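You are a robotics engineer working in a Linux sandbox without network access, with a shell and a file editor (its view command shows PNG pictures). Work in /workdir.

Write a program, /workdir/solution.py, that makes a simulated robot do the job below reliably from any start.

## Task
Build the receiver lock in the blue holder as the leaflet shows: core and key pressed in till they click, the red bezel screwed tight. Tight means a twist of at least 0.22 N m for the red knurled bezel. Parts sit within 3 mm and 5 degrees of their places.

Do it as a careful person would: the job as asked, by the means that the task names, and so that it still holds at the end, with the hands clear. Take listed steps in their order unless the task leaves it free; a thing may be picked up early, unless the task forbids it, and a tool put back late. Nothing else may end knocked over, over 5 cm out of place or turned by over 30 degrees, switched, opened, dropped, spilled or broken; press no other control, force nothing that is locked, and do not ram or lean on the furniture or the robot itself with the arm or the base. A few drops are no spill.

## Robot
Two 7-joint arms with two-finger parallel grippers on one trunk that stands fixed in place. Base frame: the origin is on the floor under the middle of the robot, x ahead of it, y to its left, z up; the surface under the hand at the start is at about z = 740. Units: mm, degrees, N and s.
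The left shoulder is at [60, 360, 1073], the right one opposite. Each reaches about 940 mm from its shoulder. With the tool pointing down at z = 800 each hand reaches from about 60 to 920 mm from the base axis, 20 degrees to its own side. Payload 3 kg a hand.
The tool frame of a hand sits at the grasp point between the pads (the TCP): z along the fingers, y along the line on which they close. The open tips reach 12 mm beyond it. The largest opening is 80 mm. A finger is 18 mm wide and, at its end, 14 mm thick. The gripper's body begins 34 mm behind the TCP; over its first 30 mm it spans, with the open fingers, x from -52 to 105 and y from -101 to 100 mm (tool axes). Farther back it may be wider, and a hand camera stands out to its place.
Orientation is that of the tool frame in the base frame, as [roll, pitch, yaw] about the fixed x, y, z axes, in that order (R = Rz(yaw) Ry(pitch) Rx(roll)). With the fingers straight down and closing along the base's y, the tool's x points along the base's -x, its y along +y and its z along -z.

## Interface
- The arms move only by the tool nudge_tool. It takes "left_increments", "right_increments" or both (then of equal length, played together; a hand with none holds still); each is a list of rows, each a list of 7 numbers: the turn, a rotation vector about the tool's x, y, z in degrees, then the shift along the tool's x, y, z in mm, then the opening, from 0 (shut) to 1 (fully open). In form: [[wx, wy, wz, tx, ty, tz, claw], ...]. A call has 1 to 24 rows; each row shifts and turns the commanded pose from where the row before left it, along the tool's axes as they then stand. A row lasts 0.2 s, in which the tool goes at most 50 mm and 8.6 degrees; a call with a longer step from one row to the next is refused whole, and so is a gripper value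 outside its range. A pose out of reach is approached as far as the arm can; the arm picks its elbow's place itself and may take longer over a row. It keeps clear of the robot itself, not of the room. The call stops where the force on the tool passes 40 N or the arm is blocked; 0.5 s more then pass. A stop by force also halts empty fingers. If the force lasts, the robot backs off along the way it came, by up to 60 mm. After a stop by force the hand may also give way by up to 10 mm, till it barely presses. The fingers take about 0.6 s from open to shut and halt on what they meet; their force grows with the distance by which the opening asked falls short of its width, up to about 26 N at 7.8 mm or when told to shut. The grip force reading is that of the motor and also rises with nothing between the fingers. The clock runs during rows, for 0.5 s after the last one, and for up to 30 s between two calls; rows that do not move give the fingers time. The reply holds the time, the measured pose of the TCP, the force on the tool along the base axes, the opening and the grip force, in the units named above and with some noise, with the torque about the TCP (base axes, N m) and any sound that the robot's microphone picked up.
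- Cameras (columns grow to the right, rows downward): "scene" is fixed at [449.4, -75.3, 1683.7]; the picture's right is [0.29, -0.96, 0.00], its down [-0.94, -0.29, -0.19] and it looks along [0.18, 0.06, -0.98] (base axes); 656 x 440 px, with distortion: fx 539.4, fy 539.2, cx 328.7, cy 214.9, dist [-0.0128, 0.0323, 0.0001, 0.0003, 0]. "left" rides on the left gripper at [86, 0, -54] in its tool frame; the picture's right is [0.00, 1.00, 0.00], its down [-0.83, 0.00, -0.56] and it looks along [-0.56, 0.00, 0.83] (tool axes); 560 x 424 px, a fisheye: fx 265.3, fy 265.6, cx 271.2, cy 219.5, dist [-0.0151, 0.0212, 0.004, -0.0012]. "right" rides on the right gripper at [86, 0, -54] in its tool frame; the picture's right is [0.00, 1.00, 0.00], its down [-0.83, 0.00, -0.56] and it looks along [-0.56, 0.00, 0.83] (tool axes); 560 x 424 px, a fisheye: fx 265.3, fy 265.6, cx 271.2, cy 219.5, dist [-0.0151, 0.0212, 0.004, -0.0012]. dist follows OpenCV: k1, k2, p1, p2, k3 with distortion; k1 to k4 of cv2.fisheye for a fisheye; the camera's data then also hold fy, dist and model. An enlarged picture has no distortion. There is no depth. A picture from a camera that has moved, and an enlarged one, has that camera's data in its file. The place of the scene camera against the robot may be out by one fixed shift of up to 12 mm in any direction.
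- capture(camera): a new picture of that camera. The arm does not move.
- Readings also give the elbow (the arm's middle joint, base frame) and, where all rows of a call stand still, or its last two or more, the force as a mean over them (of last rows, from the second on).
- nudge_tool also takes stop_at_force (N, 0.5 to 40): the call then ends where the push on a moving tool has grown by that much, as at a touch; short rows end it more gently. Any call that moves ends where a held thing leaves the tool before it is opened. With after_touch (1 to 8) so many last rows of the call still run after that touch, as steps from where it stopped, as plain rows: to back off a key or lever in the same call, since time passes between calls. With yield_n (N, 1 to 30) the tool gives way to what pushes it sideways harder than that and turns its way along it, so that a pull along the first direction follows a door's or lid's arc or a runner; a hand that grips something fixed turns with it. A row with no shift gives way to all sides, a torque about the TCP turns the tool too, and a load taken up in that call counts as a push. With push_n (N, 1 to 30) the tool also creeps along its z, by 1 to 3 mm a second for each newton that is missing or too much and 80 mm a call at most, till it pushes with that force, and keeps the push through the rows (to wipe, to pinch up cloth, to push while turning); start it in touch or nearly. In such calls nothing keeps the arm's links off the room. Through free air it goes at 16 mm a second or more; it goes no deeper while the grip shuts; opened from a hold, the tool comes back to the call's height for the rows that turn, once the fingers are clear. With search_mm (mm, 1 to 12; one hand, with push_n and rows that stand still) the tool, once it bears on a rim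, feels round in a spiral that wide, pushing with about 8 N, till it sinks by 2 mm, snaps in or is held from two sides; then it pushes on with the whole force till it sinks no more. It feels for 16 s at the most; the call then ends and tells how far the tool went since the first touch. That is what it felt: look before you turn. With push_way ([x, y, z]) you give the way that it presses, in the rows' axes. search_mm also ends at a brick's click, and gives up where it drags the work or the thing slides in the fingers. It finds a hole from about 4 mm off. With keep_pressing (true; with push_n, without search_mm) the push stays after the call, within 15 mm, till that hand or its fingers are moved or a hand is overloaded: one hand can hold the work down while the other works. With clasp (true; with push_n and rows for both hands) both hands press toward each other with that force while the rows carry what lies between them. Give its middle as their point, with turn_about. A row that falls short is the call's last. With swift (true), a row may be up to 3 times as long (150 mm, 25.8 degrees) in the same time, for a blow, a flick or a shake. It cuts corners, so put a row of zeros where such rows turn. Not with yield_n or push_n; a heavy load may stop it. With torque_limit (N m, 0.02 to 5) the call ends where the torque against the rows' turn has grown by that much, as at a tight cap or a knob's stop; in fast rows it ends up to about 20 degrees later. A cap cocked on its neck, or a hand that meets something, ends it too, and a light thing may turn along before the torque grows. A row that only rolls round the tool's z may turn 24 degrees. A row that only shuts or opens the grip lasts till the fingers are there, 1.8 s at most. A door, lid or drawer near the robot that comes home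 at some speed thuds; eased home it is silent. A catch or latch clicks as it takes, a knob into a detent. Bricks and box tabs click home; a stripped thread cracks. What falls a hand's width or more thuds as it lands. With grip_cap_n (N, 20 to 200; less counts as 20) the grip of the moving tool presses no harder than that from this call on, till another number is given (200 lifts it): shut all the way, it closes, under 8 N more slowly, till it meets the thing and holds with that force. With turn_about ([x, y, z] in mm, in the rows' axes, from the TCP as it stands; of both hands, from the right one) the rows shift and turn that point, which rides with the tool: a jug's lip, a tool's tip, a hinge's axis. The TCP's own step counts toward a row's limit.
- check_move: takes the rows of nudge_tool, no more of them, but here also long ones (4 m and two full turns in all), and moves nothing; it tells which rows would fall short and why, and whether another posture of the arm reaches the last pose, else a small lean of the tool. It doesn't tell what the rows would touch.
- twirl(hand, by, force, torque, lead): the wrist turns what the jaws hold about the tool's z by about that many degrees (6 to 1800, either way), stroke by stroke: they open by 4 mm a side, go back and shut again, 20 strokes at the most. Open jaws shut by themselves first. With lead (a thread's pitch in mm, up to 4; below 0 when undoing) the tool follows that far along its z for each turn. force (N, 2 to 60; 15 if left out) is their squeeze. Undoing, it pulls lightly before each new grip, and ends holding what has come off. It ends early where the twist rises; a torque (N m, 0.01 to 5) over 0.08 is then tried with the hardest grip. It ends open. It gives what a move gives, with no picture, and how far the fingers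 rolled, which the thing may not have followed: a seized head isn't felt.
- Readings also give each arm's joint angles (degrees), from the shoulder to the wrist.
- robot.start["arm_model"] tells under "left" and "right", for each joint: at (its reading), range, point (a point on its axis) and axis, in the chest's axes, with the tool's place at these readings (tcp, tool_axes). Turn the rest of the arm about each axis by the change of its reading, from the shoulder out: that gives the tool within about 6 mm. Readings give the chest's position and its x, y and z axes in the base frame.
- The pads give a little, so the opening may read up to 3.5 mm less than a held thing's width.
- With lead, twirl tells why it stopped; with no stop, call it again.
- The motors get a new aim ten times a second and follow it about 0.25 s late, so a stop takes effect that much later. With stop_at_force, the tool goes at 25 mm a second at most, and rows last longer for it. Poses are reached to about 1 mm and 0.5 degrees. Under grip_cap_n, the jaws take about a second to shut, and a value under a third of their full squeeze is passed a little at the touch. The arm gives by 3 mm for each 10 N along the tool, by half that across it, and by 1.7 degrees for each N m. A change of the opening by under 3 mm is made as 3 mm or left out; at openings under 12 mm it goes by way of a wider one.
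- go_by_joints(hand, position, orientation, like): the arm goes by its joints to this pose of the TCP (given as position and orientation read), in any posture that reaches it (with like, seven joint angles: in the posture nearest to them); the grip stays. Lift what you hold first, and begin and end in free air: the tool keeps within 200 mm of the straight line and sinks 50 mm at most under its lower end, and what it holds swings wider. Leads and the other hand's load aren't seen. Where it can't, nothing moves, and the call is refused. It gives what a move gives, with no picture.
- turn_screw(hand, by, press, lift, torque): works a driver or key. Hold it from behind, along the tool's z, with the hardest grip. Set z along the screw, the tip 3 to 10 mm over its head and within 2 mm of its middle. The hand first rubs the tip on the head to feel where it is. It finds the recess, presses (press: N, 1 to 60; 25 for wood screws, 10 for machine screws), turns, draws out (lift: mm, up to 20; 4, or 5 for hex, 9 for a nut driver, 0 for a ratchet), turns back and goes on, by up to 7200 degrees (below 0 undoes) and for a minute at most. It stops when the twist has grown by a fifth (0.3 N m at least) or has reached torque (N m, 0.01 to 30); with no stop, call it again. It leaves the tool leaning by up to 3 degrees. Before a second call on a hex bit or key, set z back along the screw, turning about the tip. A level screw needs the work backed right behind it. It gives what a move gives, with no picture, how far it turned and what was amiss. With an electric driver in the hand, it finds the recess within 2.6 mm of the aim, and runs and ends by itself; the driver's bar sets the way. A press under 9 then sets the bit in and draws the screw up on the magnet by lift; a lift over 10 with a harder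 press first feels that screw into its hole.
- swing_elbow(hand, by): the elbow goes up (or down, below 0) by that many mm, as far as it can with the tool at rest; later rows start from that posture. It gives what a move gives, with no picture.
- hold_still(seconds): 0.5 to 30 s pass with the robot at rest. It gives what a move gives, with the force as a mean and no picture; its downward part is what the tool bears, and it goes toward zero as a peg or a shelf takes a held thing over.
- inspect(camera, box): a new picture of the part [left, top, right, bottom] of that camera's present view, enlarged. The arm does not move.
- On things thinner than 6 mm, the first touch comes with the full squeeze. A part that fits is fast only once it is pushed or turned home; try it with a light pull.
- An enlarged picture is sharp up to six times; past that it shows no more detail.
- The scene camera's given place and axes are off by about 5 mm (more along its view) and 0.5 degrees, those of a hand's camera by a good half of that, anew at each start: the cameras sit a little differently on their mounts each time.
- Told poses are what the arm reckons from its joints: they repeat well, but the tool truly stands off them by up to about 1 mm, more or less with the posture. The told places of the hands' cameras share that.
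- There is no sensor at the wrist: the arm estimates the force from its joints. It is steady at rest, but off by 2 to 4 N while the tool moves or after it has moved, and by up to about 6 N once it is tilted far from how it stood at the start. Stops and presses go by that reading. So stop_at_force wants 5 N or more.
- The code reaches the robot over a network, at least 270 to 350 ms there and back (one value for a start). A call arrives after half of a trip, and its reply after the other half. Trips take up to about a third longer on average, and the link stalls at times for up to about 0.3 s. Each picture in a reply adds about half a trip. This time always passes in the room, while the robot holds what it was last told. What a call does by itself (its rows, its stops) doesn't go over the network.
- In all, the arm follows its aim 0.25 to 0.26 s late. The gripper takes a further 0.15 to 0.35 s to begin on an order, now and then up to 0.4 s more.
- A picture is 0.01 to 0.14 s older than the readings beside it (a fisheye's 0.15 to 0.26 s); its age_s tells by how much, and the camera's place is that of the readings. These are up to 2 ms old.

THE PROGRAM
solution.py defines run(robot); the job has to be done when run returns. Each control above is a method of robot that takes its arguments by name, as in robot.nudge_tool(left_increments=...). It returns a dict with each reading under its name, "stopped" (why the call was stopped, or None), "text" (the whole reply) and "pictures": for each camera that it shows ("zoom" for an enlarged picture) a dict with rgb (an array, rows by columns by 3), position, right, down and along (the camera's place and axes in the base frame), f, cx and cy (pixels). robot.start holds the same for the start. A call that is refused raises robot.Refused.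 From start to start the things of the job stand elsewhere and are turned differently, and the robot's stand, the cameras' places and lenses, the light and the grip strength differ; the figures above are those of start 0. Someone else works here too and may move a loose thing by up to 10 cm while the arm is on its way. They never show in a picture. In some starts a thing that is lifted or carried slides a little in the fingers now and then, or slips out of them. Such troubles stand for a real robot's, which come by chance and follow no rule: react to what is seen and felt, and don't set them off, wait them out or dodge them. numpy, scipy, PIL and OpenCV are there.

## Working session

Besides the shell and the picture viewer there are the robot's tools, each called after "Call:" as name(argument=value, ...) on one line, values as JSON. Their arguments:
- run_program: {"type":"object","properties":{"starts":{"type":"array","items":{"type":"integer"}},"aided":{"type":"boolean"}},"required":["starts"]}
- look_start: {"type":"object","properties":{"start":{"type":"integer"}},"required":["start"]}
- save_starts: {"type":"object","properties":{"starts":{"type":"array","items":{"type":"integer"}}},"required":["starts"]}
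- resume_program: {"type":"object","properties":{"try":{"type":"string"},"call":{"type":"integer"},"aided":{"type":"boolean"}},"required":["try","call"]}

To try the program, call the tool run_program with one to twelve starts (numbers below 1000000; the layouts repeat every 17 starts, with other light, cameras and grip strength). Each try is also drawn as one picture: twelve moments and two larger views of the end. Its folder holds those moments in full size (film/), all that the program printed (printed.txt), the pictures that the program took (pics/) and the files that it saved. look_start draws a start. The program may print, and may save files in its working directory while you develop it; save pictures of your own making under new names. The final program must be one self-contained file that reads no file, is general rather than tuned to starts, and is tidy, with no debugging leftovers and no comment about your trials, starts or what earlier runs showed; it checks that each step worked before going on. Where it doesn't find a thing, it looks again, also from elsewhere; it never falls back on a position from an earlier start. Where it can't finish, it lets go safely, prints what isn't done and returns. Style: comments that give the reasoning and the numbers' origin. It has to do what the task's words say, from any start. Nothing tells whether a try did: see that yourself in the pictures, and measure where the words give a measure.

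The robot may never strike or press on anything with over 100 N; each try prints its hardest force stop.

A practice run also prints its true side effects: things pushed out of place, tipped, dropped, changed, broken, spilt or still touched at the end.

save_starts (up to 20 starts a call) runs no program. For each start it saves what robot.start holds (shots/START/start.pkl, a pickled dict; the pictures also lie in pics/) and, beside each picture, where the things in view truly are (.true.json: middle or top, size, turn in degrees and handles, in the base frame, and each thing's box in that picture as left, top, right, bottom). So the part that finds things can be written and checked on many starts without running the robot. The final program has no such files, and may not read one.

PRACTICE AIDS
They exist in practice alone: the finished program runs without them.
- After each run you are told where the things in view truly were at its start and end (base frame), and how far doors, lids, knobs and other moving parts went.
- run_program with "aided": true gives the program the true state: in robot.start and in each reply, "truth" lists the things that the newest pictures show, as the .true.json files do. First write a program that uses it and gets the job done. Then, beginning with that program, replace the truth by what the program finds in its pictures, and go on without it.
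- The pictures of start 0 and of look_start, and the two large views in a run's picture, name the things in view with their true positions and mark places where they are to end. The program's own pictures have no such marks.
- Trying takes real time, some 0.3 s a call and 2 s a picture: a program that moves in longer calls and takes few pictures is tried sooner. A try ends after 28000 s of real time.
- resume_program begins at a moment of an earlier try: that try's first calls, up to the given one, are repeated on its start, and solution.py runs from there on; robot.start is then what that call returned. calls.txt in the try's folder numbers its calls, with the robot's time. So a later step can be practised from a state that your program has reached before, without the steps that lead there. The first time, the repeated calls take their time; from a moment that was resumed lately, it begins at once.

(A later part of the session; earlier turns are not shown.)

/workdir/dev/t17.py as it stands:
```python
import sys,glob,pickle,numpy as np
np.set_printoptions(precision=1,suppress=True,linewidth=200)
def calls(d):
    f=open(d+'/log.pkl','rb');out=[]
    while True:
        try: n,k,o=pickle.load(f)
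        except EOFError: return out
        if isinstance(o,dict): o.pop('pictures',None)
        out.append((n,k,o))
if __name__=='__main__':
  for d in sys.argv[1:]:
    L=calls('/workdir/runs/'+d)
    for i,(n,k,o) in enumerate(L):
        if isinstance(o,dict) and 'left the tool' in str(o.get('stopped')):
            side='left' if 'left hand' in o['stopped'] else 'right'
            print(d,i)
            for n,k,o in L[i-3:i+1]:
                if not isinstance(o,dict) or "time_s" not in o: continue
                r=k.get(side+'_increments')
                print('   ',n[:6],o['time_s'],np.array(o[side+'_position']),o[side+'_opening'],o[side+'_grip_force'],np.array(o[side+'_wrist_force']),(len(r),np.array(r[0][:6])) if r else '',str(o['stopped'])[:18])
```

```bash
cd /workdir; cat dev/p8_job.py | grep -v -E "^\s*(log|shot|dump)\(" | sed -n '1,325p;425,500p'
```

```text
# ----------------------------------------------------------------------------
# The job
# ----------------------------------------------------------------------------


class Job(Scene):
    """Builds the lock, part by part."""

    def __init__(self, robot):
        super().__init__(robot)
        self.builder = self.arms[0]  # the arm that last worked on the lock
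        self.fast = set()  # the parts that have clicked or were screwed tight
        self.askews = []  # how far the core was turned before each try to set it straight

    # -- taking

    def seatings(self, arm, part, grips):
        """For each grip: the cost of building the part in by it, and the best turn of the seat."""
        period = part.shape.period
        rolls = np.array([[turn(Z, roll - (0 if period else heading(grip.pose[:3, 1])))
                           for roll in range(0, 360, period or 15)] for grip in grips])
        tools = (self.seat(part) @ rolls @ np.array([grip.pose for grip in grips])[:, None])
        # Grips that differ only by a turn about a round part's axis give the same tool poses.
        tools, back = np.unique(tools.reshape(-1, 4, 4).round(4) + 0.0, axis=0, return_inverse=True)
        steep = np.flatnonzero(tools[:, 2, 2] < -0.75)
        costs = np.full(len(tools), np.inf)
        if len(steep):
            low, high = (shift(z=z) @ tools[steep] for z in (part.guided - 2, part.mouth + 45))
            joints, strain = arm.strain(np.vstack([low, high]))
            gap = room(low, grips[0].width + 6, self.things(part.name), limit=1)
            costs[steep] = strain.reshape(2, -1).max(axis=0) + np.where(gap > 0.5, 0, np.inf) \
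                + 8 * (1 + low[:, 2, 2]) + np.abs(joints[:len(low), 6] - arm.joints[6]) / 400
        costs = costs[back.ravel()].reshape(len(grips), -1)
        return costs.min(axis=1), rolls[np.arange(len(grips)), costs.argmin(axis=1)]

    def seatable(self, arm, part, pose):
        """The grips by which this arm could build the part in."""
        grips = building_grips(part, pose)
        return [Grip(grip.pose, grip.width, grip.cost + cost)
                for grip, cost in zip(grips, self.seatings(arm, part, grips)[0]) if cost < np.inf]

    def choose(self, part):
        """An arm and a grip to build the part in, to hand it over or to lay it nearer; or None."""
        pose, things = self.world[part.name][1], self.things(part.name)

        def best(options):
            options = [(grip.cost, k, arm, grip) for k, (arm, grip) in enumerate(options) if grip]
            return min(options)[2:] if options else None

        def first(arm, grips, wanted=lambda grip: True, slack=1.2):
            return arm, next(filter(wanted, with_room(part, pose, grips, things, slack)), None)

        final = {arm: self.seatable(arm, part, pose) for arm in self.arms}
        steep = {arm: [grip for grip in final[arm] if (pose @ grip.pose)[2, 2] < -0.7]
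                 for arm in self.arms}
        choice = best(first(arm, reachable(arm, pose, steep[arm]), slack=0) for arm in self.arms)
        if choice and choice[1].cost < 6:
            return choice
        grips = lifting_grips(part, pose)
        grips = {arm: reachable(arm, pose, grips) for arm in self.arms}
        if abs(part.hold[2][0]) > 45 or pose[2, 2] < 0.8:
            choice = best(first(arm, grips[arm], lambda grip, arm=arm: beside(
                final[arm.other], grip.pose, grip.width)) for arm in self.arms
                if final[arm.other]) or choice
        return choice or best(first(arm, grips[arm]) for arm in self.arms)

    def draw_clear(self):
        """Press the shut fingers on the bow of the key, which lies flat, and slide it away."""
        pose = self.world["key"][1]
        ways = np.array([turn(Z, bearing) @ shift(25) @ turn(Z, -bearing)
                         for bearing in range(0, 360, 20)])
        free = clearance(ways, apply(pose, KEY.skin[::4]), self.things("table", "key"), limit=40)
        over = shift(*(apply(pose, 41 * Z) + (TIP_Z + 6) * Z))  # 3 mm over the middle of the bow
        arm, start = self.stand_over([over @ turn(Z, yaw) @ DOWN for yaw in range(0, 360, 20)], 0)
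        arm.sneak(start, Z, 8, 0)
        arm.nudge(arm.still(6) + arm.rows_along([ways[free.argmax()] @ arm.pose], 2), push_n=6)
        self.world["key"] = (KEY, ways[free.argmax()] @ pose)
        arm.withdraw(45)
        arm.set_opening(FULL_OPENING)

    def close_in(self, arm, part, grip):
        """Come along the fingers' axis to the grip, looking twice on the way, and close."""
        shape, pose = self.world[part.name]
        arm.set_opening(max(grip.opening, min(grip.opening + 20, 45)))
        views = []
        for back, go in ((70, arm.travel), (30, arm.move)):
            go(pose @ grip.pose @ shift(z=-back))
            views.append(arm.photograph(apply(pose, shape.middle), shape.radius + 8))
            pose = self.see_again(part, views)
            if back == 70:
                arm.set_opening(grip.opening)
        goal = pose @ grip.pose
        arm.sneak(goal, -goal[:3, 2], 22, 13, 6, 2.5, 0)
        held = inverse(arm.pose) @ pose
        for opening in BOOT_GRIPS if shape is BOOT else [0]:
            if opening:  # the fingers make no change of under 3 mm, and may overshoot a long one
                arm.set_opening(opening + 5)
            arm.set_opening(opening)
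            if arm.squeeze > 1.5 and arm.opening > grip.width - 4:
                break
        if not (arm.is_gripping and grip.width - 4 < arm.opening < grip.width + 1.5):
            arm.set_opening(grip.opening)
            raise Trouble(f"the fingers didn't close on the {part.name}")
        held[1, 3] -= apply(held, grip.pose[2, 3] * Z)[1]  # closing has brought it to the middle
        arm.held = (shape, held)
        del self.world[part.name]

    def pick_up(self, part):
        for other in PARTS:  # the fingers may have to pass close by the neighbours
            if other.name in set(self.world) - set(self.built) - self.examined - {part.name} \
                    and gap_between(self.world[part.name], self.world[other.name]) < 22:
                with suppress(Moved):
                    self.examine(other)
        pose, choice = self.world[part.name][1], self.choose(part)
        if not choice:
            if part.shape is KEY and abs(pose[2, 1]) > 0.9:
                self.draw_clear()
            elif self.troubles % 3 == 2:  # something else may have been taken for it
                self.mistakes.append((part.name, middle_of(self.world[part.name])))
                raise Moved(f"this may not be the {part.name}")
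            raise Trouble(f"the fingers had no room to take the {part.name}")
        arm, grip = choice
        arm.other.park()
        self.close_in(arm, part, grip)
        up = pose[:3, 2] if pose[2, 2] > 0.99 else Z  # the key has to be drawn along its slot
        if arm.feel_along(30 * up, 15, stride=5):
            self.world[part.name] = (part.shape, arm.pose @ arm.held[1])
            arm.let_go()
            raise Trouble(f"the {part.name} is caught")

    def hand_over(self, giver, part):
        """Pass the part to the other hand; False if there is no way to."""
        taker, held = giver.other, giver.held[1]
        grips = self.seatable(taker, part, turn(X, 90) @ held)  # at rolls square to the giver's
        # Less room is asked for than when the grip was chosen, as a hard grip squeezes the pads.
        grips = beside(grips, inverse(held), giver.opening + 1, least=1.3)
        plan = grips and meeting(giver, taker, grips, self.things())
        if not plan:
            return False
        giver.travel(plan[0])
        self.see_held(giver, part)
        if difference(part.shape, held, giver.held[1]) > 3:
            raise Trouble(f"the {part.name} has slid")
        # A round part's own frame is set anew at each look; the grip goes by the one before.
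        pose = giver.pose @ giver.held[1] @ turn(Z, 0 if part.shape.period else
                                                 heading((inverse(giver.held[1]) @ held)[:3, 0]))
        self.world[part.name] = (part.shape, pose)
        try:
            self.close_in(taker, part, plan[1])
        finally:
            self.world.pop(part.name, None)
        giver.let_go()
        giver.park()
        return True

    def set_down(self, arm, part):
        """Put the part on the table where both hands reach it.

        The fingers point down, or lean so that the part lands as it can rest, if the hand has
        room for that.
        """
        shape, held = arm.held
        axis = (DOWN @ held)[:3, 2]
        lean = angle_between(axis, Z)
        tips = [apply(pose, FINGER.skin) for pose in finger_poses(np.eye(4), arm.opening)]
        for angle in (min((stance - lean for stance in part.stances), key=abs), 0):
            tool = turn(unit(np.cross(Z, axis)), angle) @ DOWN
            if shape is KEY and abs(held[1, 1]) > 0.7:  # held by its faces, it is to fall flat
                tool = tool @ turn(X, 18)  # it would stay on its edge at up to 14 degrees
            lowest = apply(tool, np.vstack([apply(held, shape.skin), *tips]))[:, 2].min()
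            if abs(angle) < 40 and apply(tool, HAND.skin)[:, 2].min() > lowest + 5:
                break
        pose = shift(*-apply(tool @ held, shape.middle)[:2], TABLE_Z - lowest) @ tool @ held
        things = self.things("table")
        spots = np.array([shift(x, y) for x in range(440, 620, 30) for y in range(-120, 121, 30)])
        free = clearance(spots, apply(pose, shape.skin[::8]), things, limit=45)
        spot = spots[np.argmax(free - np.hypot(spots[:, 0, 3] - 540, spots[:, 1, 3]) / 20)]
        tools = np.array([spot @ turn(Z, yaw) @ pose @ inverse(held) for yaw in range(0, 360, 20)])
        joints, strain = arm.strain(tools)
        strain += np.abs(joints - arm.joints).max(axis=1) / 150
        strain[room(tools, arm.opening + 8, things) < 5] = np.inf
        tool = tools[strain.argmin()]
        arm.other.park()
        arm.travel(shift(z=40) @ tool)  # it may have slid and hang lower than is known
        arm.feel(shift(z=4) @ tool, 8, stride=3)
        arm.feel_along(-5 * Z, 6, stride=0.7)
        arm.relax()
        self.world[part.name] = (shape, arm.pose @ held)
        arm.let_go()

    def check_load(self, arm, part):
        """See how the part is held; if that doesn't show, put it down to be looked at all round."""
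        for _ in range(2):
            try:
                return self.see_held(arm, part)
            except Trouble:
                if not arm.is_gripping:
                    raise
            arm.feel_along(30 * Z, 20, stride=5)  # for another background, and for room below
        self.set_down(arm, part)
        raise Trouble(f"the {part.name} didn't show in the fingers and was put down")

    def pass_on(self, arm, part):
        """Bring the held part one step nearer to being built in."""
        self.check_load(arm, part)
        grip = Grip(inverse(arm.held[1]), arm.opening)
        cost, roll = self.seatings(arm, part, [grip])
        lean = angle_between(-grip.pose[:3, 2], Z)
        if cost[0] < np.inf and min(abs(lean - wanted) for wanted in part.hold[2]) < 9:
            self.insert(arm, part, roll[0])
        elif not self.hand_over(arm, part):
            self.set_down(arm, part)
            self.vary()

    # -- building in

    def line_up(self, arm, part, roll):
        """Bring the part over its seat, measuring both in the same pictures.

        Returns the pose of the tool at which the part would be in its seat.
        """
        seated = self.seat(part) @ roll @ inverse(arm.held[1])
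        arm.travel(shift(z=part.mouth + 45) @ seated)
        # Pictures are to take in the part and what it will first touch: the pin, both its rests.
        mouth = apply(shift(z=part.mouth) @ self.seat(part), PIN.middle * (part.name == "pin"))
        views = []
        for radius in (75, part.shape.radius + 20):
            if views:
                arm.sneak(shift(z=part.mouth) @ seated, Z, 20, 14, 9)
            views.append(arm.photograph((middle_of(arm.outline()[3]) + mouth) / 2, radius))
            old = arm.held[1]
            self.see_held(arm, part, views[-1])
            if difference(part.shape, old, arm.held[1]) > 3:
                raise Trouble(f"the {part.name} has slid")
            views[-1].screens.append((part.shape, views[-1].tool @ arm.held[1]))
            self.see_lock(views)
            seated = self.seat(part) @ roll @ inverse(arm.held[1])
        arm.sneak(shift(z=part.mouth) @ seated, Z, 6, 3.5, 2)
        return seated

    def insert(self, arm, part, roll):
        arm.other.park()
        self.builder, clicks = arm, arm.clicks
        seated = self.line_up(arm, part, roll)

        def height():
            return arm.pose[2, 3] - seated[2, 3]

        # The part goes down to its seat, or till the fingers are about to touch the lock.
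        heights = np.arange(0, part.mouth, 0.5)
        gaps = room([shift(z=z) @ seated for z in heights], arm.opening + 1, self.things(), limit=1)
        stop = max(heights[gaps < 1].max(initial=0) + 0.5, part.lowest)
        for stride in (1.5, 0.7):  # the second go makes sure that a touch was one
            if not arm.feel_along((stop - height()) * Z, 7, stride):
                break
        stuck = max(stop + 2, part.guided)
        if height() > stuck and part.name not in ("pin", "boot"):
            arm.nudge(arm.still(2), push_n=7, search_mm=2.5, push_way=(-arm.pose[2, :3]).tolist())
        if height() > stuck:
            arm.feel_along((part.mouth + 25 - height()) * Z, 20, stride=4)
            raise Trouble(f"the {part.name} didn't go in")
        if part.name in ("shell", "pin", "bezel"):
            arm.feel_along(-(height() + 2) * Z, 6, stride=0.6)
        if part.name in ("core", "key"):
            # Each step adds 5 N. A click takes up to about 25 N; after it, 10 N seat the part.
            for _ in range(16):
                if arm.force[2] > (9 if arm.clicks > clicks else 31) \
                        or arm.feel_along(-1.5 * Z, 30, stride=0.75):
                    break
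            if arm.clicks > clicks:
                self.fast.add(part.name)
        arm.relax()
        self.put_in(part, self.seat(part))
        arm.let_go()

    def stand_over(self, poses, opening):
        """Bring an empty hand 35 mm over the easiest of these poses; returns arm and pose."""
        poses, costs = np.array(poses), []
        for arm in self.arms:
            joints, strain = arm.strain(np.vstack([poses, poses @ shift(z=-35)]))
            strain += np.abs(joints - arm.joints).max(axis=1) / 200
            costs.append(strain.reshape(2, -1).max(axis=0))
        costs = np.where(room(poses, opening, self.things(), limit=1) < 0.5, np.inf, costs)
        costs += 8 * (1 + poses[:, 2, 2])
        if costs.min() == np.inf:
            raise Trouble("neither hand can get to the lock")
        side, k = np.unravel_index(costs.argmin(), costs.shape)
        self.builder = arm = self.arms[side]
        arm.other.park()
        arm.set_opening(opening)
        arm.travel(shift(z=35) @ poses[k])
        return arm, poses[k]

    def push_pin(self, distance):
        """Slide the pin along the rests with the shut fingers till its shoulder meets the shell.

        The holder would slide at about 15 N, so the push ends at 7 N.
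        """
        holder = self.world["holder"][1]
        end = apply(inverse(holder) @ self.world["pin"][1], PIN.high * Z)[0]
        # The fingertips stay 3 mm over the rail; their sides start 5 mm behind the pin's head.
        arm, start = self.stand_over([holder @ shift(end + 8.6 + 5, 0, 34) @ turn(Y, lean)
                                      @ turn(Z, yaw) @ DOWN for yaw in (0, 180)
                                      for lean in (0, -15, 15)], 0)
        way = -holder[:3, 0]
        arm.sneak(start, Z, 12, 4, 0)
        arm.feel(shift(*(max(distance, 1) * way)) @ start, 8)
        arm.feel(shift(*((distance + 9) * way)) @ start, 7, stride=0.5)
        arm.move(shift(*(-5 * way)) @ arm.pose)
        arm.withdraw(60)
        arm.set_opening(FULL_OPENING)

    def reach_for_bezel(self, part):
        """Bring open fingers around the bezel where it sits on the lock; returns the arm."""
        axis = self.home(part)
        height = (inverse(axis) @ self.world["bezel"][1])[2, 3] + part.hold[0]
        arm, start = self.stand_over([axis @ grip_pose(height, part.hold[1], roll, 0)
                                      for roll in range(0, 360, 20)], 46)
        arm.sneak(start, Z, 20)
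        view = arm.photograph(axis[:3, 3], 45)
        self.see_lock([view])
        arm.sneak(self.home(part) @ inverse(axis) @ start, Z, 13, 8, 3.5, 0)
        return arm

    def tighten(self, part):
                elif part.name in self.built:
                    self.review(self.builder, part)
                elif part.name not in self.examined:
                    self.examine(part)
                elif self.advance(part):
                    return True
            except (Trouble, LookupError, ValueError) as trouble:  # these too: nothing left to fit
                print(f"{part.name}: {trouble}")
                if not isinstance(trouble, Trouble): log(__import__("traceback").format_exc())
                stale = stale or isinstance(trouble, Moved)
                with suppress(Trouble):
                    self.recover(part)
            if self.troubles >= limit:
                break
        return False

    def clear_hands(self, part):
        """Put down what is still held and take both hands out of the way."""
        for arm in self.arms:
            for _ in range(4):
                try:
                    if arm.held:
                        self.set_down(arm, part)
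                    arm.park()
                    break
                except Trouble:
                    with suppress(Trouble):
                        self.recover(part)


def run(robot):
    job = Job(robot)
    for k, part in enumerate(PARTS):
        if not job.build(part):
            print("Not built in:", ", ".join(left.name for left in PARTS[k:]))
            break
    else:
        print("The lock is built.")
    job.clear_hands(part)
```

```bash
cd /workdir; cat dev/p6_grips.py | grep -v -E "^\s*(log|shot|dump)\("; sed -n '20,168p' dev/p2_models.py
```

```text
# ----------------------------------------------------------------------------
# Choosing grips
# ----------------------------------------------------------------------------


class Grip:
    """The tool's pose in a part's frame, the width between the pads, and what speaks against it."""

    def __init__(self, pose, width, cost=0.0, opening=None):
        self.pose, self.width, self.cost, self.opening = pose, width, cost, opening


def grip_pose(height, depth, roll, lean):
    """The point at that height on the part's axis lies at that z of the tool."""
    return shift(z=height) @ turn(Z, roll) @ turn(Y, lean) @ DOWN @ shift(z=-depth)


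def rolls_of(zone, pose):
    """The ways the pads may close on a zone; on a round one, the first of them is level."""
    if zone[3] is None:
        return heading(pose[2, :3]) + np.arange(0, 360, 15)
    return zone[3], zone[3] + 180


def contact(zone, tool):
    """The length of the zone that lies between the pads."""
    axis = np.outer(np.arange(zone[0], zone[1], 0.5), Z)
    return 0.5 * (FINGER.solids[0].distance(apply(inverse(tool), axis) + 5 * Y) < -0.4).sum()


def fitting(part, grips, slack=0.0):
    """The grips in which only the pads' faces meet the part, even if they are off by the slack."""
    kept = []
    for width in {grip.width for grip in grips}:
        alike = [grip for grip in grips if grip.width == width]
        poses = np.array([inverse(grip.pose) for grip in alike])
        slips = np.zeros(poses.shape)
        slips[:, ::2, 3] = slack * poses[:, ::2, 2]  # along the part's axis and the pads' faces
        gaps = np.min([clearance(poses + side * slips, part.shape.skin[::2],
                                 hand_outline(np.eye(4), width + 0.8), limit=1.0)
                       for side in (-1, 1)], axis=0)
        kept += [grip for grip, gap in zip(alike, gaps) if gap > 0.1]
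    return kept


def building_grips(part, pose):
    """The grips with which a part can be built in."""
    zone, (height, depth, leans) = part.zones[0], part.hold
    return fitting(part, [
        Grip(grip_pose(height, depth, roll, lean), zone[2], ((abs(lean) - leans[0]) / 20) ** 2)
        for roll in rolls_of(zone, pose) for lean in leans])


def lifting_grips(part, pose):
    """The grips from above with which a part can be lifted as it lies."""
    up, grips = pose[2, :3], []
    depths = (3, 6, 9, 10, 11) if part.shape is KEY else (3, 6, 9)  # flat, it is only 6 mm high
    for zone in part.zones:
        heights = np.arange(zone[0] - 4, zone[1] + 5, max(1.25, (zone[1] - zone[0]) / 8))
        for roll in rolls_of(zone, pose):
            steepest = math.degrees(math.atan2(up @ turn(Z, roll)[:3, 0], up[2]))
            for lean in steepest + np.array([0, -12, 12, -24, 24, -36, 36]):
                attitude = grip_pose(0, 0, roll, lean)
                slant = angle_between(-attitude[:3, 2], up)
                if slant > 40:
                    continue
                for height, depth in product(heights, depths):
                    tool = shift(z=height) @ attitude @ shift(z=-depth)
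                    length = contact(zone, tool)
                    # A long line of contact near the part's middle keeps it from swinging.
                    cost = (max(0, 12 - length) / 5) ** 2 + (slant / 30) ** 2 \
                        + abs(height - part.shape.middle[2]) / 30 + 2 * abs(up @ tool[:3, 1]) \
                        + max(depth / 20, depth - 9)
                    if length >= 4:
                        grips.append(Grip(tool, zone[2], cost))
    return grips + last_grips(part, pose)


def last_grips(part, pose):
    """Grips that will do to get a small part out of a tight place."""
    if part.shape not in (PLUNGER, BARREL, CORE):
        return []
    up, length, width = pose[2, :3], part.shape.high[2], part.zones[0][2]
    if up[2] > 0.9:  # by its top 2.8 mm: a barrel that sits on its lugs stands out by only 4
        return [Grip(grip_pose(length + 0.4, 9, roll, 0), width, 5) for roll in range(0, 360, 15)]
    # By its two ends, if its sides are hemmed in.
    return [Grip(grip_pose(length / 2, depth, heading(up) + lean, 90) @ turn(Z, roll), length,
                 4 + (lean / 30) ** 2 + depth / 20)
            for depth in (6, 9, 11) for lean in range(-30, 31, 10) for roll in (-90, 90)
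            if abs(up[2]) < 0.5]


def reachable(arm, pose, grips):
    """The grips that this arm can take and lift from, with its strain added to their cost."""
    if not grips:
        return []
    # Grips of one attitude lie within a few cm of each other, so one of them stands for all.
    kinds = [grip.pose[:3, :3].round(3).tobytes() for grip in grips]
    tools = dict(zip(kinds, (pose @ grip.pose for grip in grips)))
    poses = np.array(list(tools.values()))
    strain = arm.strain(np.vstack([poses, poses @ shift(z=-60)]))[1].reshape(2, -1).max(axis=0)
    strain = dict(zip(tools, strain))
    return [Grip(grip.pose, grip.width, grip.cost + strain[kind])
            for grip, kind in zip(grips, kinds) if strain[kind] < np.inf]


def with_room(part, pose, grips, things, slack, least=0.7):
    """Yields the grips that the open fingers can get to, about best first, with their opening."""
    grips = sorted(grips, key=lambda grip: grip.cost)
    for first in range(0, len(grips), 50):
        found = []
        for grip in fitting(part, grips[first:first + 50], slack):
            tool = pose @ grip.pose
            if room(tool, grip.width, things, limit=3)[0] < least:
                continue
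            way = [tool @ shift(z=-back) for back in (0, 12, 30)]
            gap, margin = max((min(room(way, grip.width + 2 * margin, things, limit=3).min(),
                                   room(way, grip.width + 2 * margin, [(part.shape, pose)],
                                        limit=3).min() + 0.5), margin) for margin in (2.5, 5))
            if gap >= least:
                found.append(Grip(grip.pose, grip.width, grip.cost + 0.3 * (3 - gap) ** 2,
                                  grip.width + 2 * margin))
        yield from sorted(found, key=lambda grip: grip.cost)


def beside(grips, giver, width, least=1.8):
    """The grips that a second hand can take, and see to, while the giver's tool holds on."""
    if not grips:
        return []
    things = hand_outline(giver, width) + hand_outline(giver, width + 8)[1:]
    way = np.array([[grip.pose @ shift(z=-back) for back in (0, 15, 30, 70)] for grip in grips])
    gaps = np.minimum(*(room(way, grips[0].width + more, things, limit=5) for more in (0, 8)))
    cameras = (way[:, 2:] @ MOUNT)[..., :3, 3].reshape(-1, 1, 3)
    fractions = np.linspace(0, 0.8, 12)[:, None]
    targets = np.repeat(way[:, 0, 2, 3], 2)[:, None, None] * Z
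    sights = apply(inverse(giver), cameras + fractions * (targets - cameras)).reshape(-1, 3)
    shown = HAND.distance(sights).reshape(len(grips), -1).min(axis=1) > 6
    return [Grip(grip.pose, grip.width, grip.cost + 0.15 * (5 - gap) ** 2, grip.width + 8)
            for grip, gap in zip(grips, gaps.reshape(-1, 4).min(axis=1) * shown) if gap > least]


def meeting(giver, taker, grips, things):
    """Where the giver's tool is to be, and by which grip the taker is to take its load; or None.

    Each hand comes from its own side. Low places are preferred: from there a part falls less.
    """
    side = 1 if giver.side == "left" else -1
    attitudes = np.array([turn(Z, side * bearing) @ turn(Y, -slant) @ turn(Z, roll) @ DOWN
                          for bearing in (-30, -60, -90) for slant in (20, 45, 70, 85)
                          for roll in range(0, 360, 20)])
    grips = sorted(grips, key=lambda grip: grip.cost)[:12]
    steps = np.array([giver.held[1] @ grip.pose for grip in grips])
    for height in (110, 150, 200):
        gives = shift(540, 0, TABLE_Z + height) @ attitudes
        give_joints, give_strain = giver.strain(gives)
        give_strain[room(gives, giver.opening, things, giver.held) < 15] = np.inf
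        takes = gives[:, None] @ steps
        from_own_side = (side * takes[..., 1, 2] > 0.2) & (takes[..., 2, 2] < 0.1)
        give, grip = np.nonzero((give_strain < 1)[:, None] & from_own_side)
        if not len(give):
            continue
        takes = takes[give, grip]
        take_joints, take_strain = taker.strain(takes)
        apart = np.linalg.norm(giver.kinematics.balls(give_joints[give])[:, :, None]
                               - taker.kinematics.balls(take_joints)[:, None], axis=3)
        costs = give_strain[give] + take_strain + [grips[k].cost for k in grip] \
            + np.abs(give_joints[give] - giver.joints).max(axis=1) / 150 \
            + takes[:, 2, 2] ** 2 / 4 + np.where(apart.min(axis=(1, 2)) > 200, 0, np.inf)
        for k in np.argsort(costs)[:30]:
            way = [takes[k], takes[k] @ shift(z=-70)]
            if costs[k] < np.inf and room(way, 50, things).min() > 15 \
                    and taker.strain(way)[1].max() < 1.5:
                return gives[give[k]], grips[grip[k]]
    return None

POCKET_X = -57.5
HOLDER = Shape([
    block(-102.5, 102.5, -45, 45, 0, 15, blunt=True),
    block(-81.55, -33.45, -21.05, 21.05, 15, 19.8),
    Solid([(POCKET_X + x, y) for x, y in [
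        (24.05, 10.25), (24.05, 21.05), (-24.05, 21.05), (-24.05, -21.05), (24.05, -21.05),
        (24.05, -10.25), (18.7, -10.25), (18.7, -15.7), (-18.7, -15.7), (-18.7, 15.7),
        (18.7, 15.7), (18.7, 10.25)]], (19.8, 30)),
    *[v_rest(x, 0, [(15.1, 15), (15.1, 31.8), (12.1, 31.8), (0, 19.5)]) for x in (1.55, 45.55)],
    block(48.65, 98.7, -7.1, 7.1, 15, 18.5)], spacing=1.5)

PLATE = Shape([block(-102, 102, -44.5, 44.5, 0, 14.5)], spacing=3)  # its rounded edges, from afar
LABEL = Shape([block(-48, 58, -42, -25, 12, 16)], spacing=1.5)  # its lettering

BOARD = Shape([
    block(-120, 120, -110, 110, 0, 9),
    block(59, 91, -77, -53, 9, 23), block(71, 79, -66.5, -63.5, 9, 23.1, cut=True, blunt=True),
    block(74, 102, -4, 24, 9, 21), block(-34, -6, -4, 24, 9, 16),
    Solid([(0, 9), (6.8, 9), (6.8, 21.1), (0, 21.1)], pose=shift(88, 10), cut=True),
    Solid([(0, 9), (3.8, 9), (3.8, 16.1), (0, 16.1)], pose=shift(-20, 10), cut=True),
    *[v_rest(x, 78, [(16, 9), (16, 24), (10, 24), (0, 13.7)]) for x in (-22, 30)]], spacing=2.5)

LEAFLET = Shape([Solid([(-96.5, 0), (96.5, 0), (38, 265)], (-210, 210), ALONG_X)], spacing=6)

SHELL = Shape([
    block(-18, 18, -15, 15, 0, 24, radius=4),
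    Solid([(10.1, 24), (14.96, 24), (14.96, 49), (13.96, 50), (12.9, 50), (12.9, 59.3), (12.2, 60),
           (10.9, 60), (10.1, 59.2)]),
    Solid([(0, -18), (6, -18), (6, 18), (0, 18)], pose=shift(z=11) @ ALONG_X, cut=True),
    Solid([(0, 20), (10.1, 20), (10.1, 25), (0, 25)], cut=True, blunt=True),
    block(-2.46, 2.46, 9.8, 12.9, 55.8, 60.1, cut=True),
    block(-2.46, 2.46, -12.9, -9.8, 55.8, 60.1, cut=True)], period=180)

PIN = Shape([Solid([
    (0, 0), (3.6, 0), (5, 2), (5, 7.5), (3.2, 7.5), (3.2, 16.6), (5, 16.6), (5, 30.4), (7.2, 30.4),
    (8, 31.2), (8, 119.9), (11.9, 119.9), (11.9, 128.3), (10.2, 130), (0, 130)])], 1.0, period=0)

PLUNGER = Shape([Solid([
    (0, 0), (2.2, 0), (3.2, 1), (3.2, 5.3), (8.88, 5.3), (9.87, 6.3), (9.87, 18.7), (9.27, 19.3),
    (0, 19.3)])], period=0)

BARREL = Shape([
    Solid([(6.53, 0), (8.88, 0), (9.9, 1), (9.9, 26), (7.35, 26), (6.53, 25.2)]),
    block(-1.85, 1.85, 9.6, 12.35, 22, 26), block(-1.85, 1.85, -12.35, -9.6, 22, 26),
    block(6.2, 9.9, -2, 2, 22.5, 26.1, cut=True), block(-9.9, -6.2, -2, 2, 22.5, 26.1, cut=True)],
    period=180)

CORE = Shape([
    Solid([(0, 0), (4.85, 0), (6.2, 1.36), (6.2, 4), (5.7, 4), (5.7, 5.1), (6.2, 5.1), (6.2, 22),
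           (9.5, 22), (9.5, 23.75), (7.62, 23.75), (7.62, 26), (7.42, 26), (7.42, 31.3), (6.85, 32),
           (0, 32)]),
    block(6, 9.35, -1.4, 1.4, 19, 22), block(-9.35, -6, -1.4, 1.4, 19, 22),
    block(-4.05, 4.05, -1.35, 1.35, 8, 32.05, cut=True)], period=180)

BOOT = Shape([Solid([
    (15.2, 1), (16.2, 0), (17.3, 0), (17.9, 0.6), (17.9, 25.4), (17.3, 26), (16.2, 26),
    (15.2, 25)])], period=0)

# The pads touch the boot at a reading of 35, and each mm less adds 1.5 N. It is held as lightly as
# will do, since it has to stay round enough to pass over the shell; the fingers err by 0.7 mm.
BOOT_GRIPS = (33.2, 33.0, 32.6, 32.0)

BEZEL = Shape([Solid([
    (13.3, 0), (17.5, 0), (18.03, 0.5), (18.03, 13.6), (16.63, 15), (8.55, 15), (8.55, 12.5),
    (13.3, 12.5)])], period=0)

KEY = Shape([
    Solid(both_sides([(6.8, 28.2), (11.8, 33.2), (11.8, 48.8), (7.5, 53)]), (-2.98, 2.98), ALONG_Y),
    Solid(both_sides([(1, 0), (3.07, 3), (3.07, 24.2), (6.55, 24.2), (6.55, 28.2)]), (-1, 1),
          ALONG_Y)], period=180)

# The gripper, in the tool frame; one finger, with its pad's face at y = 0.
TIP_Z = 12.2
FINGER = Shape([
    Solid(both_sides([(8.6, -6.3), (8.6, 7.5), (7.2, 10.8), (4, TIP_Z)]), (-14.3, 0), ALONG_Y),
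    Solid([(8.2, -6.3), (17.5, -22), (11, -23), (11, -34), (26, -34), (26, -22), (16, -6.3)],
          (-9.5, 9.5), ALONG_X)], spacing=1.2)
PALM = Shape([block(-20, 20, -101, 101, -108, -33)], spacing=5)  # hides the top of the hand's view
HAND = Shape([
    *PALM.solids, block(-52, -28, -17, 17, -80, -44),
    block(78, 111, -16, 16, -84, -46), block(19, 95, -8, 8, -98, -66),
    block(-30, 30, -90, 90, -160, -108), Solid([(0, -300), (46, -300), (46, -108), (0, -108)])],
    spacing=5)
MOUNT = shift(86, 0, -54) @ turn(Y, -34.22) @ turn(Z, 90)  # the hand's camera, as it is told
DOWN = frame(-X, Y, -Z)  # fingers down, camera toward the robot


def finger_poses(tool, opening):
    return [tool @ side @ shift(y=opening / 2) for side in (np.eye(4), turn(Z, 180))]


def hand_outline(tool, opening):
    return [(HAND, tool)] + [(FINGER, pose) for pose in finger_poses(tool, opening)]


def pad_lines(opening):
    """The borders of the black pads and of the white fingertips, as the hand's camera sees them."""
    ends = np.array([
        [(-7.6, 8.16, -6.3), (7.6, 8.16, -6.3)], [(8.6, 9.39, -5.3), (8.6, 9.39, 7)],
        [(8.6, 14.29, -5.3), (8.6, 14.29, 7)], [(-8.6, 0.5, -6.3), (-8.6, 7.6, -6.3)],
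        [(8.6, 0.5, -6.3), (8.6, 9, -6.3)], [(8.6, 1, 8.95), (8.6, 13.3, 8.95)]])
    ends[..., 1] += opening / 2
    return Lines([*ends, *(ends * [1, -1, 1])], spacing=0.5)


class Part:
    """How a part is handled.

    zones: where pads may press, as (from z, to z, width, roll); at roll 0 they close along y,
        and None stands for any roll.
    hold: the grip for building it in, as (height on the axis, the tool's z there, leans).
    seat: its place when built in, in the frame of the shell.
    heights: how far above that place it may first touch the rest (mouth), is past all that it
        could be stuck on (guided), and is let down to unless the fingers forbid it (lowest).
    stances: the leans of its axis at which it rests on the table.
    tint: its colour against the table's, as logarithms: brightness, red to green, green to blue.
    """

    def __init__(self, name, shape, zones, hold, seat, heights, stances, tint):
        self.name, self.shape, self.zones, self.hold = name, shape, zones, hold
        self.mouth, self.guided, self.lowest = heights
        self.seat, self.stances, self.tint = seat, stances, tint


LEANS = (0, -10, 10, -20, 20, -30, 30)
PIN_STROKE = 33  # the pin is laid on the rests with its tip 2.6 mm short of the shell
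TIGHT = 0.22  # N m, as the task asks of the bezel
SHELL_SEAT = shift(POCKET_X, 0, 19.8)  # in the frame of the holder
PARTS = [  # in the order of the leaflet
    Part("shell", SHELL,
         [(25, 49, 30, None), (1, 23, 30, 0), (1, 23, 36, 90), (51, 59, 25.8, None)],
         (42, 3, LEANS), shift(), (10.2, 5, 2), (0, 90, 180), (0, 0, 0)),
    Part("pin", PIN, [(45, 110, 16, None)], (66, 3, (90, -90, 75, -75, 105, -105)),
         shift(18 - 30.4, 0, 11) @ ALONG_X, (8, 4, 2), (87.5,), (-0.2, 0.05, 0.05)),
    Part("plunger", PLUNGER, [(6.3, 18.7, 19.7, None)], (15.5, 9, (0,)),
         shift(z=14.7), (45.3, 37.5, 2), (0, 90, 180), (-0.5, 0, 0)),
    Part("barrel", BARREL, [(1, 26, 19.8, None)], (22.2, 9, (0,)),
         shift(z=34), (26, 16, 2), (0, 90, 180), (-0.55, 0.2, 0.55)),
    Part("core", CORE, [(24, 31.4, 15, None), (1.4, 21, 12.4, None)], (27.8, 9, (0,)),
         shift(z=38), (22, 8, 4), (0, 81, 180), (-0.4, 0.05, 0.1)),
    Part("boot", BOOT, [(1, 25, 35.8, None)], (15, 9, (0,)),
         shift(z=24), (46, 30, 14), (0, 90, 180), (-1.5, 0.05, 0.05)),
    Part("bezel", BEZEL, [(0.5, 13.6, 36, None)], (6.5, 9, (0,)),
         shift(z=49.5), (20.5, 8, 5), (0, 180), (-0.3, 0.62, 0.15)),
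    Part("key", KEY, [(29, 52, 5.8, 0), (33, 49, 23.6, 90), (5, 23, 6.1, 90)], (44, 3, LEANS),
         shift(z=45.8), (24.2, 14, 4), (90,), (-0.3, 0.42, 0.55))]
BOARD_PLACES = {"pin": [shift(-72, 78, 25) @ ALONG_X],  # on the board's rests and in its stand
                "key": [shift(75, -65, 9) @ turn(X, lean) for lean in (-7, -3.5, 0, 3.5, 7)]}
```

```bash
cd /workdir; head -c 600 runs/040_start108/calls.txt; echo; wc -l runs/040_start108/calls.txt; ls runs/040_start108/pics | tail -5; cat dev/t35.py; cat dev/stub.py; cat dev/go.py; cat dev/off.py
```

```text
1 1.1 s nudge_tool
2 1.5 s inspect
3 9.6 s nudge_tool
4 9.9 s inspect
5 18.1 s nudge_tool
6 20.8 s nudge_tool
7 21.2 s capture
8 21.8 s inspect
9 22.3 s inspect
10 22.9 s inspect
11 23.4 s inspect
12 26.9 s go_by_joints
13 30.9 s go_by_joints
14 31.3 s capture
15 31.9 s inspect
16 32.4 s inspect
17 33.0 s inspect
18 33.5 s inspect
19 66.8 s nudge_tool
20 67.2 s inspect
21 70.0 s nudge_tool
22 70.4 s inspect
23 80.3 s nudge_tool
24 82.4 s nudge_tool
25 86.3 s go_by_joints
26 86.6 s inspect
27 88.8 s nudge_tool
28 90.1 s nudge_tool
29 90.5 s inspect
30 93.2 s nudge_tool
31 95.1 s nudge_tool
32 9
408 runs/040_start108/calls.txt
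448_zoom.png
450_zoom.json
450_zoom.png
455_zoom.json
455_zoom.png
import sys
from t17 import *
L=calls('/workdir/runs/'+sys.argv[1]); a,b=int(sys.argv[2]),int(sys.argv[3]); side=sys.argv[4]
np.set_printoptions(precision=2,suppress=True,linewidth=220)
for i,(n,k,o) in enumerate(L):
    if a<=i<=b and isinstance(o,dict) and 'time_s' in o:
        r=k.get(side+'_increments')
        print(i,n[:6],o['time_s'],np.array(o[side+'_position']),np.array(o[side+'_orientation']),o[side+'_opening'],o[side+'_grip_force'],np.array(o[side+'_wrist_force']),(len(r),np.array(r[0][:6])) if r else '',{x:y for x,y in k.items() if 'incr' not in x},str(o['stopped'])[:38])
import sys; sys.path.insert(0,'/workdir/dev')
from go import go
def run(robot): go(robot)
import main,traceback
from rec import Rec,quiet
def go(robot,resume=None,then=None):
    quiet()
    try:
        robot=Rec(robot)
        if not resume: return main.run(robot)
        run,name=resume
        state,b,arms=main.undump(f'/workdir/runs/{run}/{name}.pkl')
        robot.start=dict(robot.start); robot.start['pictures']=dict(right=arms[0][3],left=arms[1][3])
        job=main.Job(robot); job.world.update(state.pop('world')); vars(job).update(state); job.builder=job.arms[b]
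        for a,v in zip(job.arms,arms): a.mount,a.claw,a.held,a.lens=v
        if then: return then(job)
        names=[p.name for p in main.PARTS]
        for part in main.PARTS[names.index(name):]:
            main.log('=====',part.name,job.arms[0].readings['time_s'])
            if not job.build(part): print('NOT BUILT',part.name); break
        job.clear_hands(part)
    except Exception: print(traceback.format_exc())
"""offline helpers for dumps"""
import main,glob,numpy as np,sys
from main import *
np.set_printoptions(precision=2,suppress=True,linewidth=170)
main.GRIPPED_BOOT=BOOT
LOG=[]
main.dump=lambda *a,**k:None
realshot=main.shot
main.shot=lambda *a,**k:None
main.log=lambda *a:LOG.append(a)
def scene(d):
    s=Job.__new__(Job); s.world=dict(d['world']); s.built=dict(d['built']); s.examined=set(); s.troubles=0; s.doubts=0; s.arms=[]
    for v in d.get('views',[]):
        if not any(x[0] is PALM for x in v.screens): v.screens.insert(0,(PALM,v.tool))
    return s
def dumps(pat,tag):
    for f in sorted(glob.glob(f'/workdir/runs/{pat}/d*_{tag}.pkl')): yield f[14:-4],undump(f)
def job(run,d=None):
    """a Job with arms as they stood at the start of that run, both parked"""
    import pickle,cv2
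    n,k,o=pickle.load(open(f'/workdir/runs/{run}/log.pkl','rb'))
    for p in o['pictures'].values(): p['rgb']=cv2.imdecode(p['rgb'],1)
    class R: start=o; Refused=KeyError
    j=Job(R)
    for a in j.arms:
        spot=shift(440, 500 if a.side == "left" else -500, 1030) @ DOWN
        a.readings[a.side+'_position']=spot[:3,3].tolist(); a.readings[a.side+'_joint angles']=a.kinematics.solve(spot)[0][0].tolist()
    if d: j.world.clear(); j.world.update(d['world']); j.built=dict(d['built'])
    return j
```

```bash
cd /workdir; sed -n '255,408p' runs/040_start108/calls.txt | awk '{printf "%s:%s:%s ", $1,$2,substr($4,1,4)} END{print ""}'; ls runs/040_start108/pics | grep png | tr '\n' ' '; echo; cat runs/040_start108/pics/455_zoom.json; cat dev/mont.py
```

```text
255:537.1:nudg 256:538.4:nudg 257:540.0:nudg 258:541.2:nudg 259:543.1:nudg 260:545.4:nudg 261:545.8:insp 262:548.4:nudg 263:548.8:insp 264:553.8:nudg 265:555.3:nudg 266:556.8:nudg 267:557.2:insp 268:561.8:nudg 269:563.1:nudg 270:564.4:nudg 271:569.0:nudg 272:571.2:nudg 273:572.5:nudg 274:574.2:nudg 275:575.6:nudg 276:577.6:nudg 277:578.0:insp 278:582.1:nudg 279:582.5:insp 280:585.4:nudg 281:585.9:insp 282:618.9:nudg 283:620.4:nudg 284:624.5:go_b 285:624.9:insp 286:629.5:go_b 287:633.5:go_b 288:633.9:insp 289:636.4:nudg 290:636.7:insp 291:647.5:go_b 292:648.9:nudg 293:652.2:go_b 294:652.6:insp 295:656.5:go_b 296:659.5:go_b 297:660.0:insp 298:662.1:nudg 299:662.5:insp 300:669.4:go_b 301:669.8:capt 302:670.3:insp 303:670.9:insp 304:671.5:insp 305:672.0:insp 306:675.8:go_b 307:678.9:go_b 308:679.3:capt 309:679.9:insp 310:680.4:insp 311:681.0:insp 312:681.5:insp 313:697.5:go_b 314:700.7:go_b 315:701.0:insp 316:703.1:nudg 317:703.5:insp 318:717.5:go_b 319:718.8:nudg 320:722.3:go_b 321:722.7:insp 322:726.5:go_b 323:729.9:nudg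 324:730.2:insp 325:732.2:nudg 326:732.6:insp 327:742.9:nudg 328:745.0:nudg 329:745.3:insp 330:747.4:nudg 331:747.8:insp 332:749.9:nudg 333:750.3:insp 334:783.1:nudg 335:783.5:insp 336:786.4:nudg 337:786.9:insp 338:818.5:nudg 339:818.9:insp 340:820.9:nudg 341:821.2:insp 342:828.0:nudg 343:828.4:capt 344:829.0:insp 345:829.5:insp 346:830.1:insp 347:830.6:insp 348:834.4:go_b 349:837.7:go_b 350:838.0:capt 351:838.6:insp 352:839.1:insp 353:839.6:insp 354:840.2:insp 355:856.8:go_b 356:860.7:go_b 357:861.1:insp 358:865.3:go_b 359:865.6:insp 360:897.1:nudg 361:900.0:nudg 362:900.4:insp 363:902.7:nudg 364:903.0:insp 365:905.2:nudg 366:905.6:insp 367:912.1:nudg 368:914.7:go_b 369:915.1:capt 370:915.6:insp 371:916.1:insp 372:916.7:insp 373:917.3:insp 374:921.0:go_b 375:924.5:go_b 376:924.9:capt 377:925.5:insp 378:926.0:insp 379:926.6:insp 380:927.1:insp 381:941.3:go_b 382:945.1:go_b 383:945.5:insp 384:949.4:go_b 385:949.7:insp 386:981.2:nudg 387:985.0:go_b 388:985.3:insp 389:988.9:go_b 390:989.3:insp 391:993.4:go_b 392:993.9:insp 393:1026.6:go_b 394:1028.0:nudg 395:1031.6:go_b 396:1032.0:insp 397:1036.1:go_b 398:1039.6:nudg 399:1040.0:insp 400:1041.9:nudg 401:1042.3:insp 402:1054.1:go_b 403:1055.4:nudg 404:1058.6:go_b 405:1060.3:nudg 406:1060.7:insp 407:1064.5:go_b 408:1066.2:nudg 
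000_left.png 000_right.png 000_scene.png 002_zoom.png 005_zoom.png 009_right.png 010_zoom.png 011_zoom.png 012_zoom.png 013_zoom.png 018_left.png 019_zoom.png 020_zoom.png 021_zoom.png 022_zoom.png 025_zoom.png 027_zoom.png 033_zoom.png 036_zoom.png 047_zoom.png 051_zoom.png 056_zoom.png 068_zoom.png 072_zoom.png 075_zoom.png 078_zoom.png 082_zoom.png 091_zoom.png 096_zoom.png 100_zoom.png 113_zoom.png 130_zoom.png 133_zoom.png 136_zoom.png 139_zoom.png 142_zoom.png 151_zoom.png 153_zoom.png 158_zoom.png 168_zoom.png 170_zoom.png 172_zoom.png 176_zoom.png 179_zoom.png 188_zoom.png 190_zoom.png 194_zoom.png 204_zoom.png 208_zoom.png 210_zoom.png 213_zoom.png 216_zoom.png 225_zoom.png 227_zoom.png 231_zoom.png 234_zoom.png 245_zoom.png 249_zoom.png 253_zoom.png 271_zoom.png 274_zoom.png 276_zoom.png 281_zoom.png 284_zoom.png 300_zoom.png 302_zoom.png 306_zoom.png 317_zoom.png 319_zoom.png 321_zoom.png 326_zoom.png 329_zoom.png 331_zoom.png 336_zoom.png 339_zoom.png 341_zoom.png 343_right.png 344_zoom.png 345_zoom.png 346_zoom.png 347_zoom.png 350_left.png 351_zoom.png 352_zoom.png 353_zoom.png 354_zoom.png 358_zoom.png 360_zoom.png 364_zoom.png 367_zoom.png 369_zoom.png 373_zoom.png 375_zoom.png 377_zoom.png 380_zoom.png 382_zoom.png 384_zoom.png 386_zoom.png 389_right.png 390_zoom.png 391_zoom.png 392_zoom.png 393_zoom.png 396_left.png 397_zoom.png 398_zoom.png 399_zoom.png 400_zoom.png 403_zoom.png 405_zoom.png 409_zoom.png 411_zoom.png 413_zoom.png 416_right.png 417_zoom.png 418_zoom.png 419_zoom.png 420_zoom.png 423_left.png 424_zoom.png 425_zoom.png 426_zoom.png 427_zoom.png 431_zoom.png 433_zoom.png 436_zoom.png 438_zoom.png 440_zoom.png 445_zoom.png 448_zoom.png 450_zoom.png 455_zoom.png 
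{"position": [438.7, -17.7, 892.1], "right": [0.302, 0.9532, -0.0004], "down": [0.6608, -0.209, 0.7208], "along": [0.6871, -0.218, -0.6931], "f": 1252.1, "cx": 250.2, "cy": 224.5, "age_s": 0.202}import sys,cv2,numpy as np
def mont(files,out,cols=2,flip=True,scale=1,label=True):
    ims=[]
    for f in files:
        im=cv2.imread(f) if isinstance(f,str) else f
        if flip: im=im[::-1,::-1].copy()
        if scale!=1: im=cv2.resize(im,None,fx=scale,fy=scale,interpolation=cv2.INTER_AREA if scale<1 else cv2.INTER_CUBIC)
        if label and isinstance(f,str): cv2.putText(im,f.split('/')[-1][:-4],(4,14),0,0.5,(0,255,255),1)
        ims.append(im)
    H=max(i.shape[0] for i in ims);W=max(i.shape[1] for i in ims)
    rows=(len(ims)+cols-1)//cols
    M=np.zeros((rows*H,cols*W,3),np.uint8)
    for k,i in enumerate(ims): M[k//cols*H:k//cols*H+i.shape[0],k%cols*W:k%cols*W+i.shape[1]]=i
    cv2.imwrite(out,M)
if __name__=='__main__':
    mont(sys.argv[4:],sys.argv[1],int(sys.argv[2]),scale=float(sys.argv[3]))
```

```bash
cd /workdir/runs/040_start108/pics; python3 /workdir/dev/mont.py /tmp/m.png 4 0.62 274_zoom.png 276_zoom.png 281_zoom.png 284_zoom.png 300_zoom.png 302_zoom.png 306_zoom.png 317_zoom.png 319_zoom.png 321_zoom.png 326_zoom.png 329_zoom.png 331_zoom.png 336_zoom.png 339_zoom.png 455_zoom.png
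```

```text
(no output)
```

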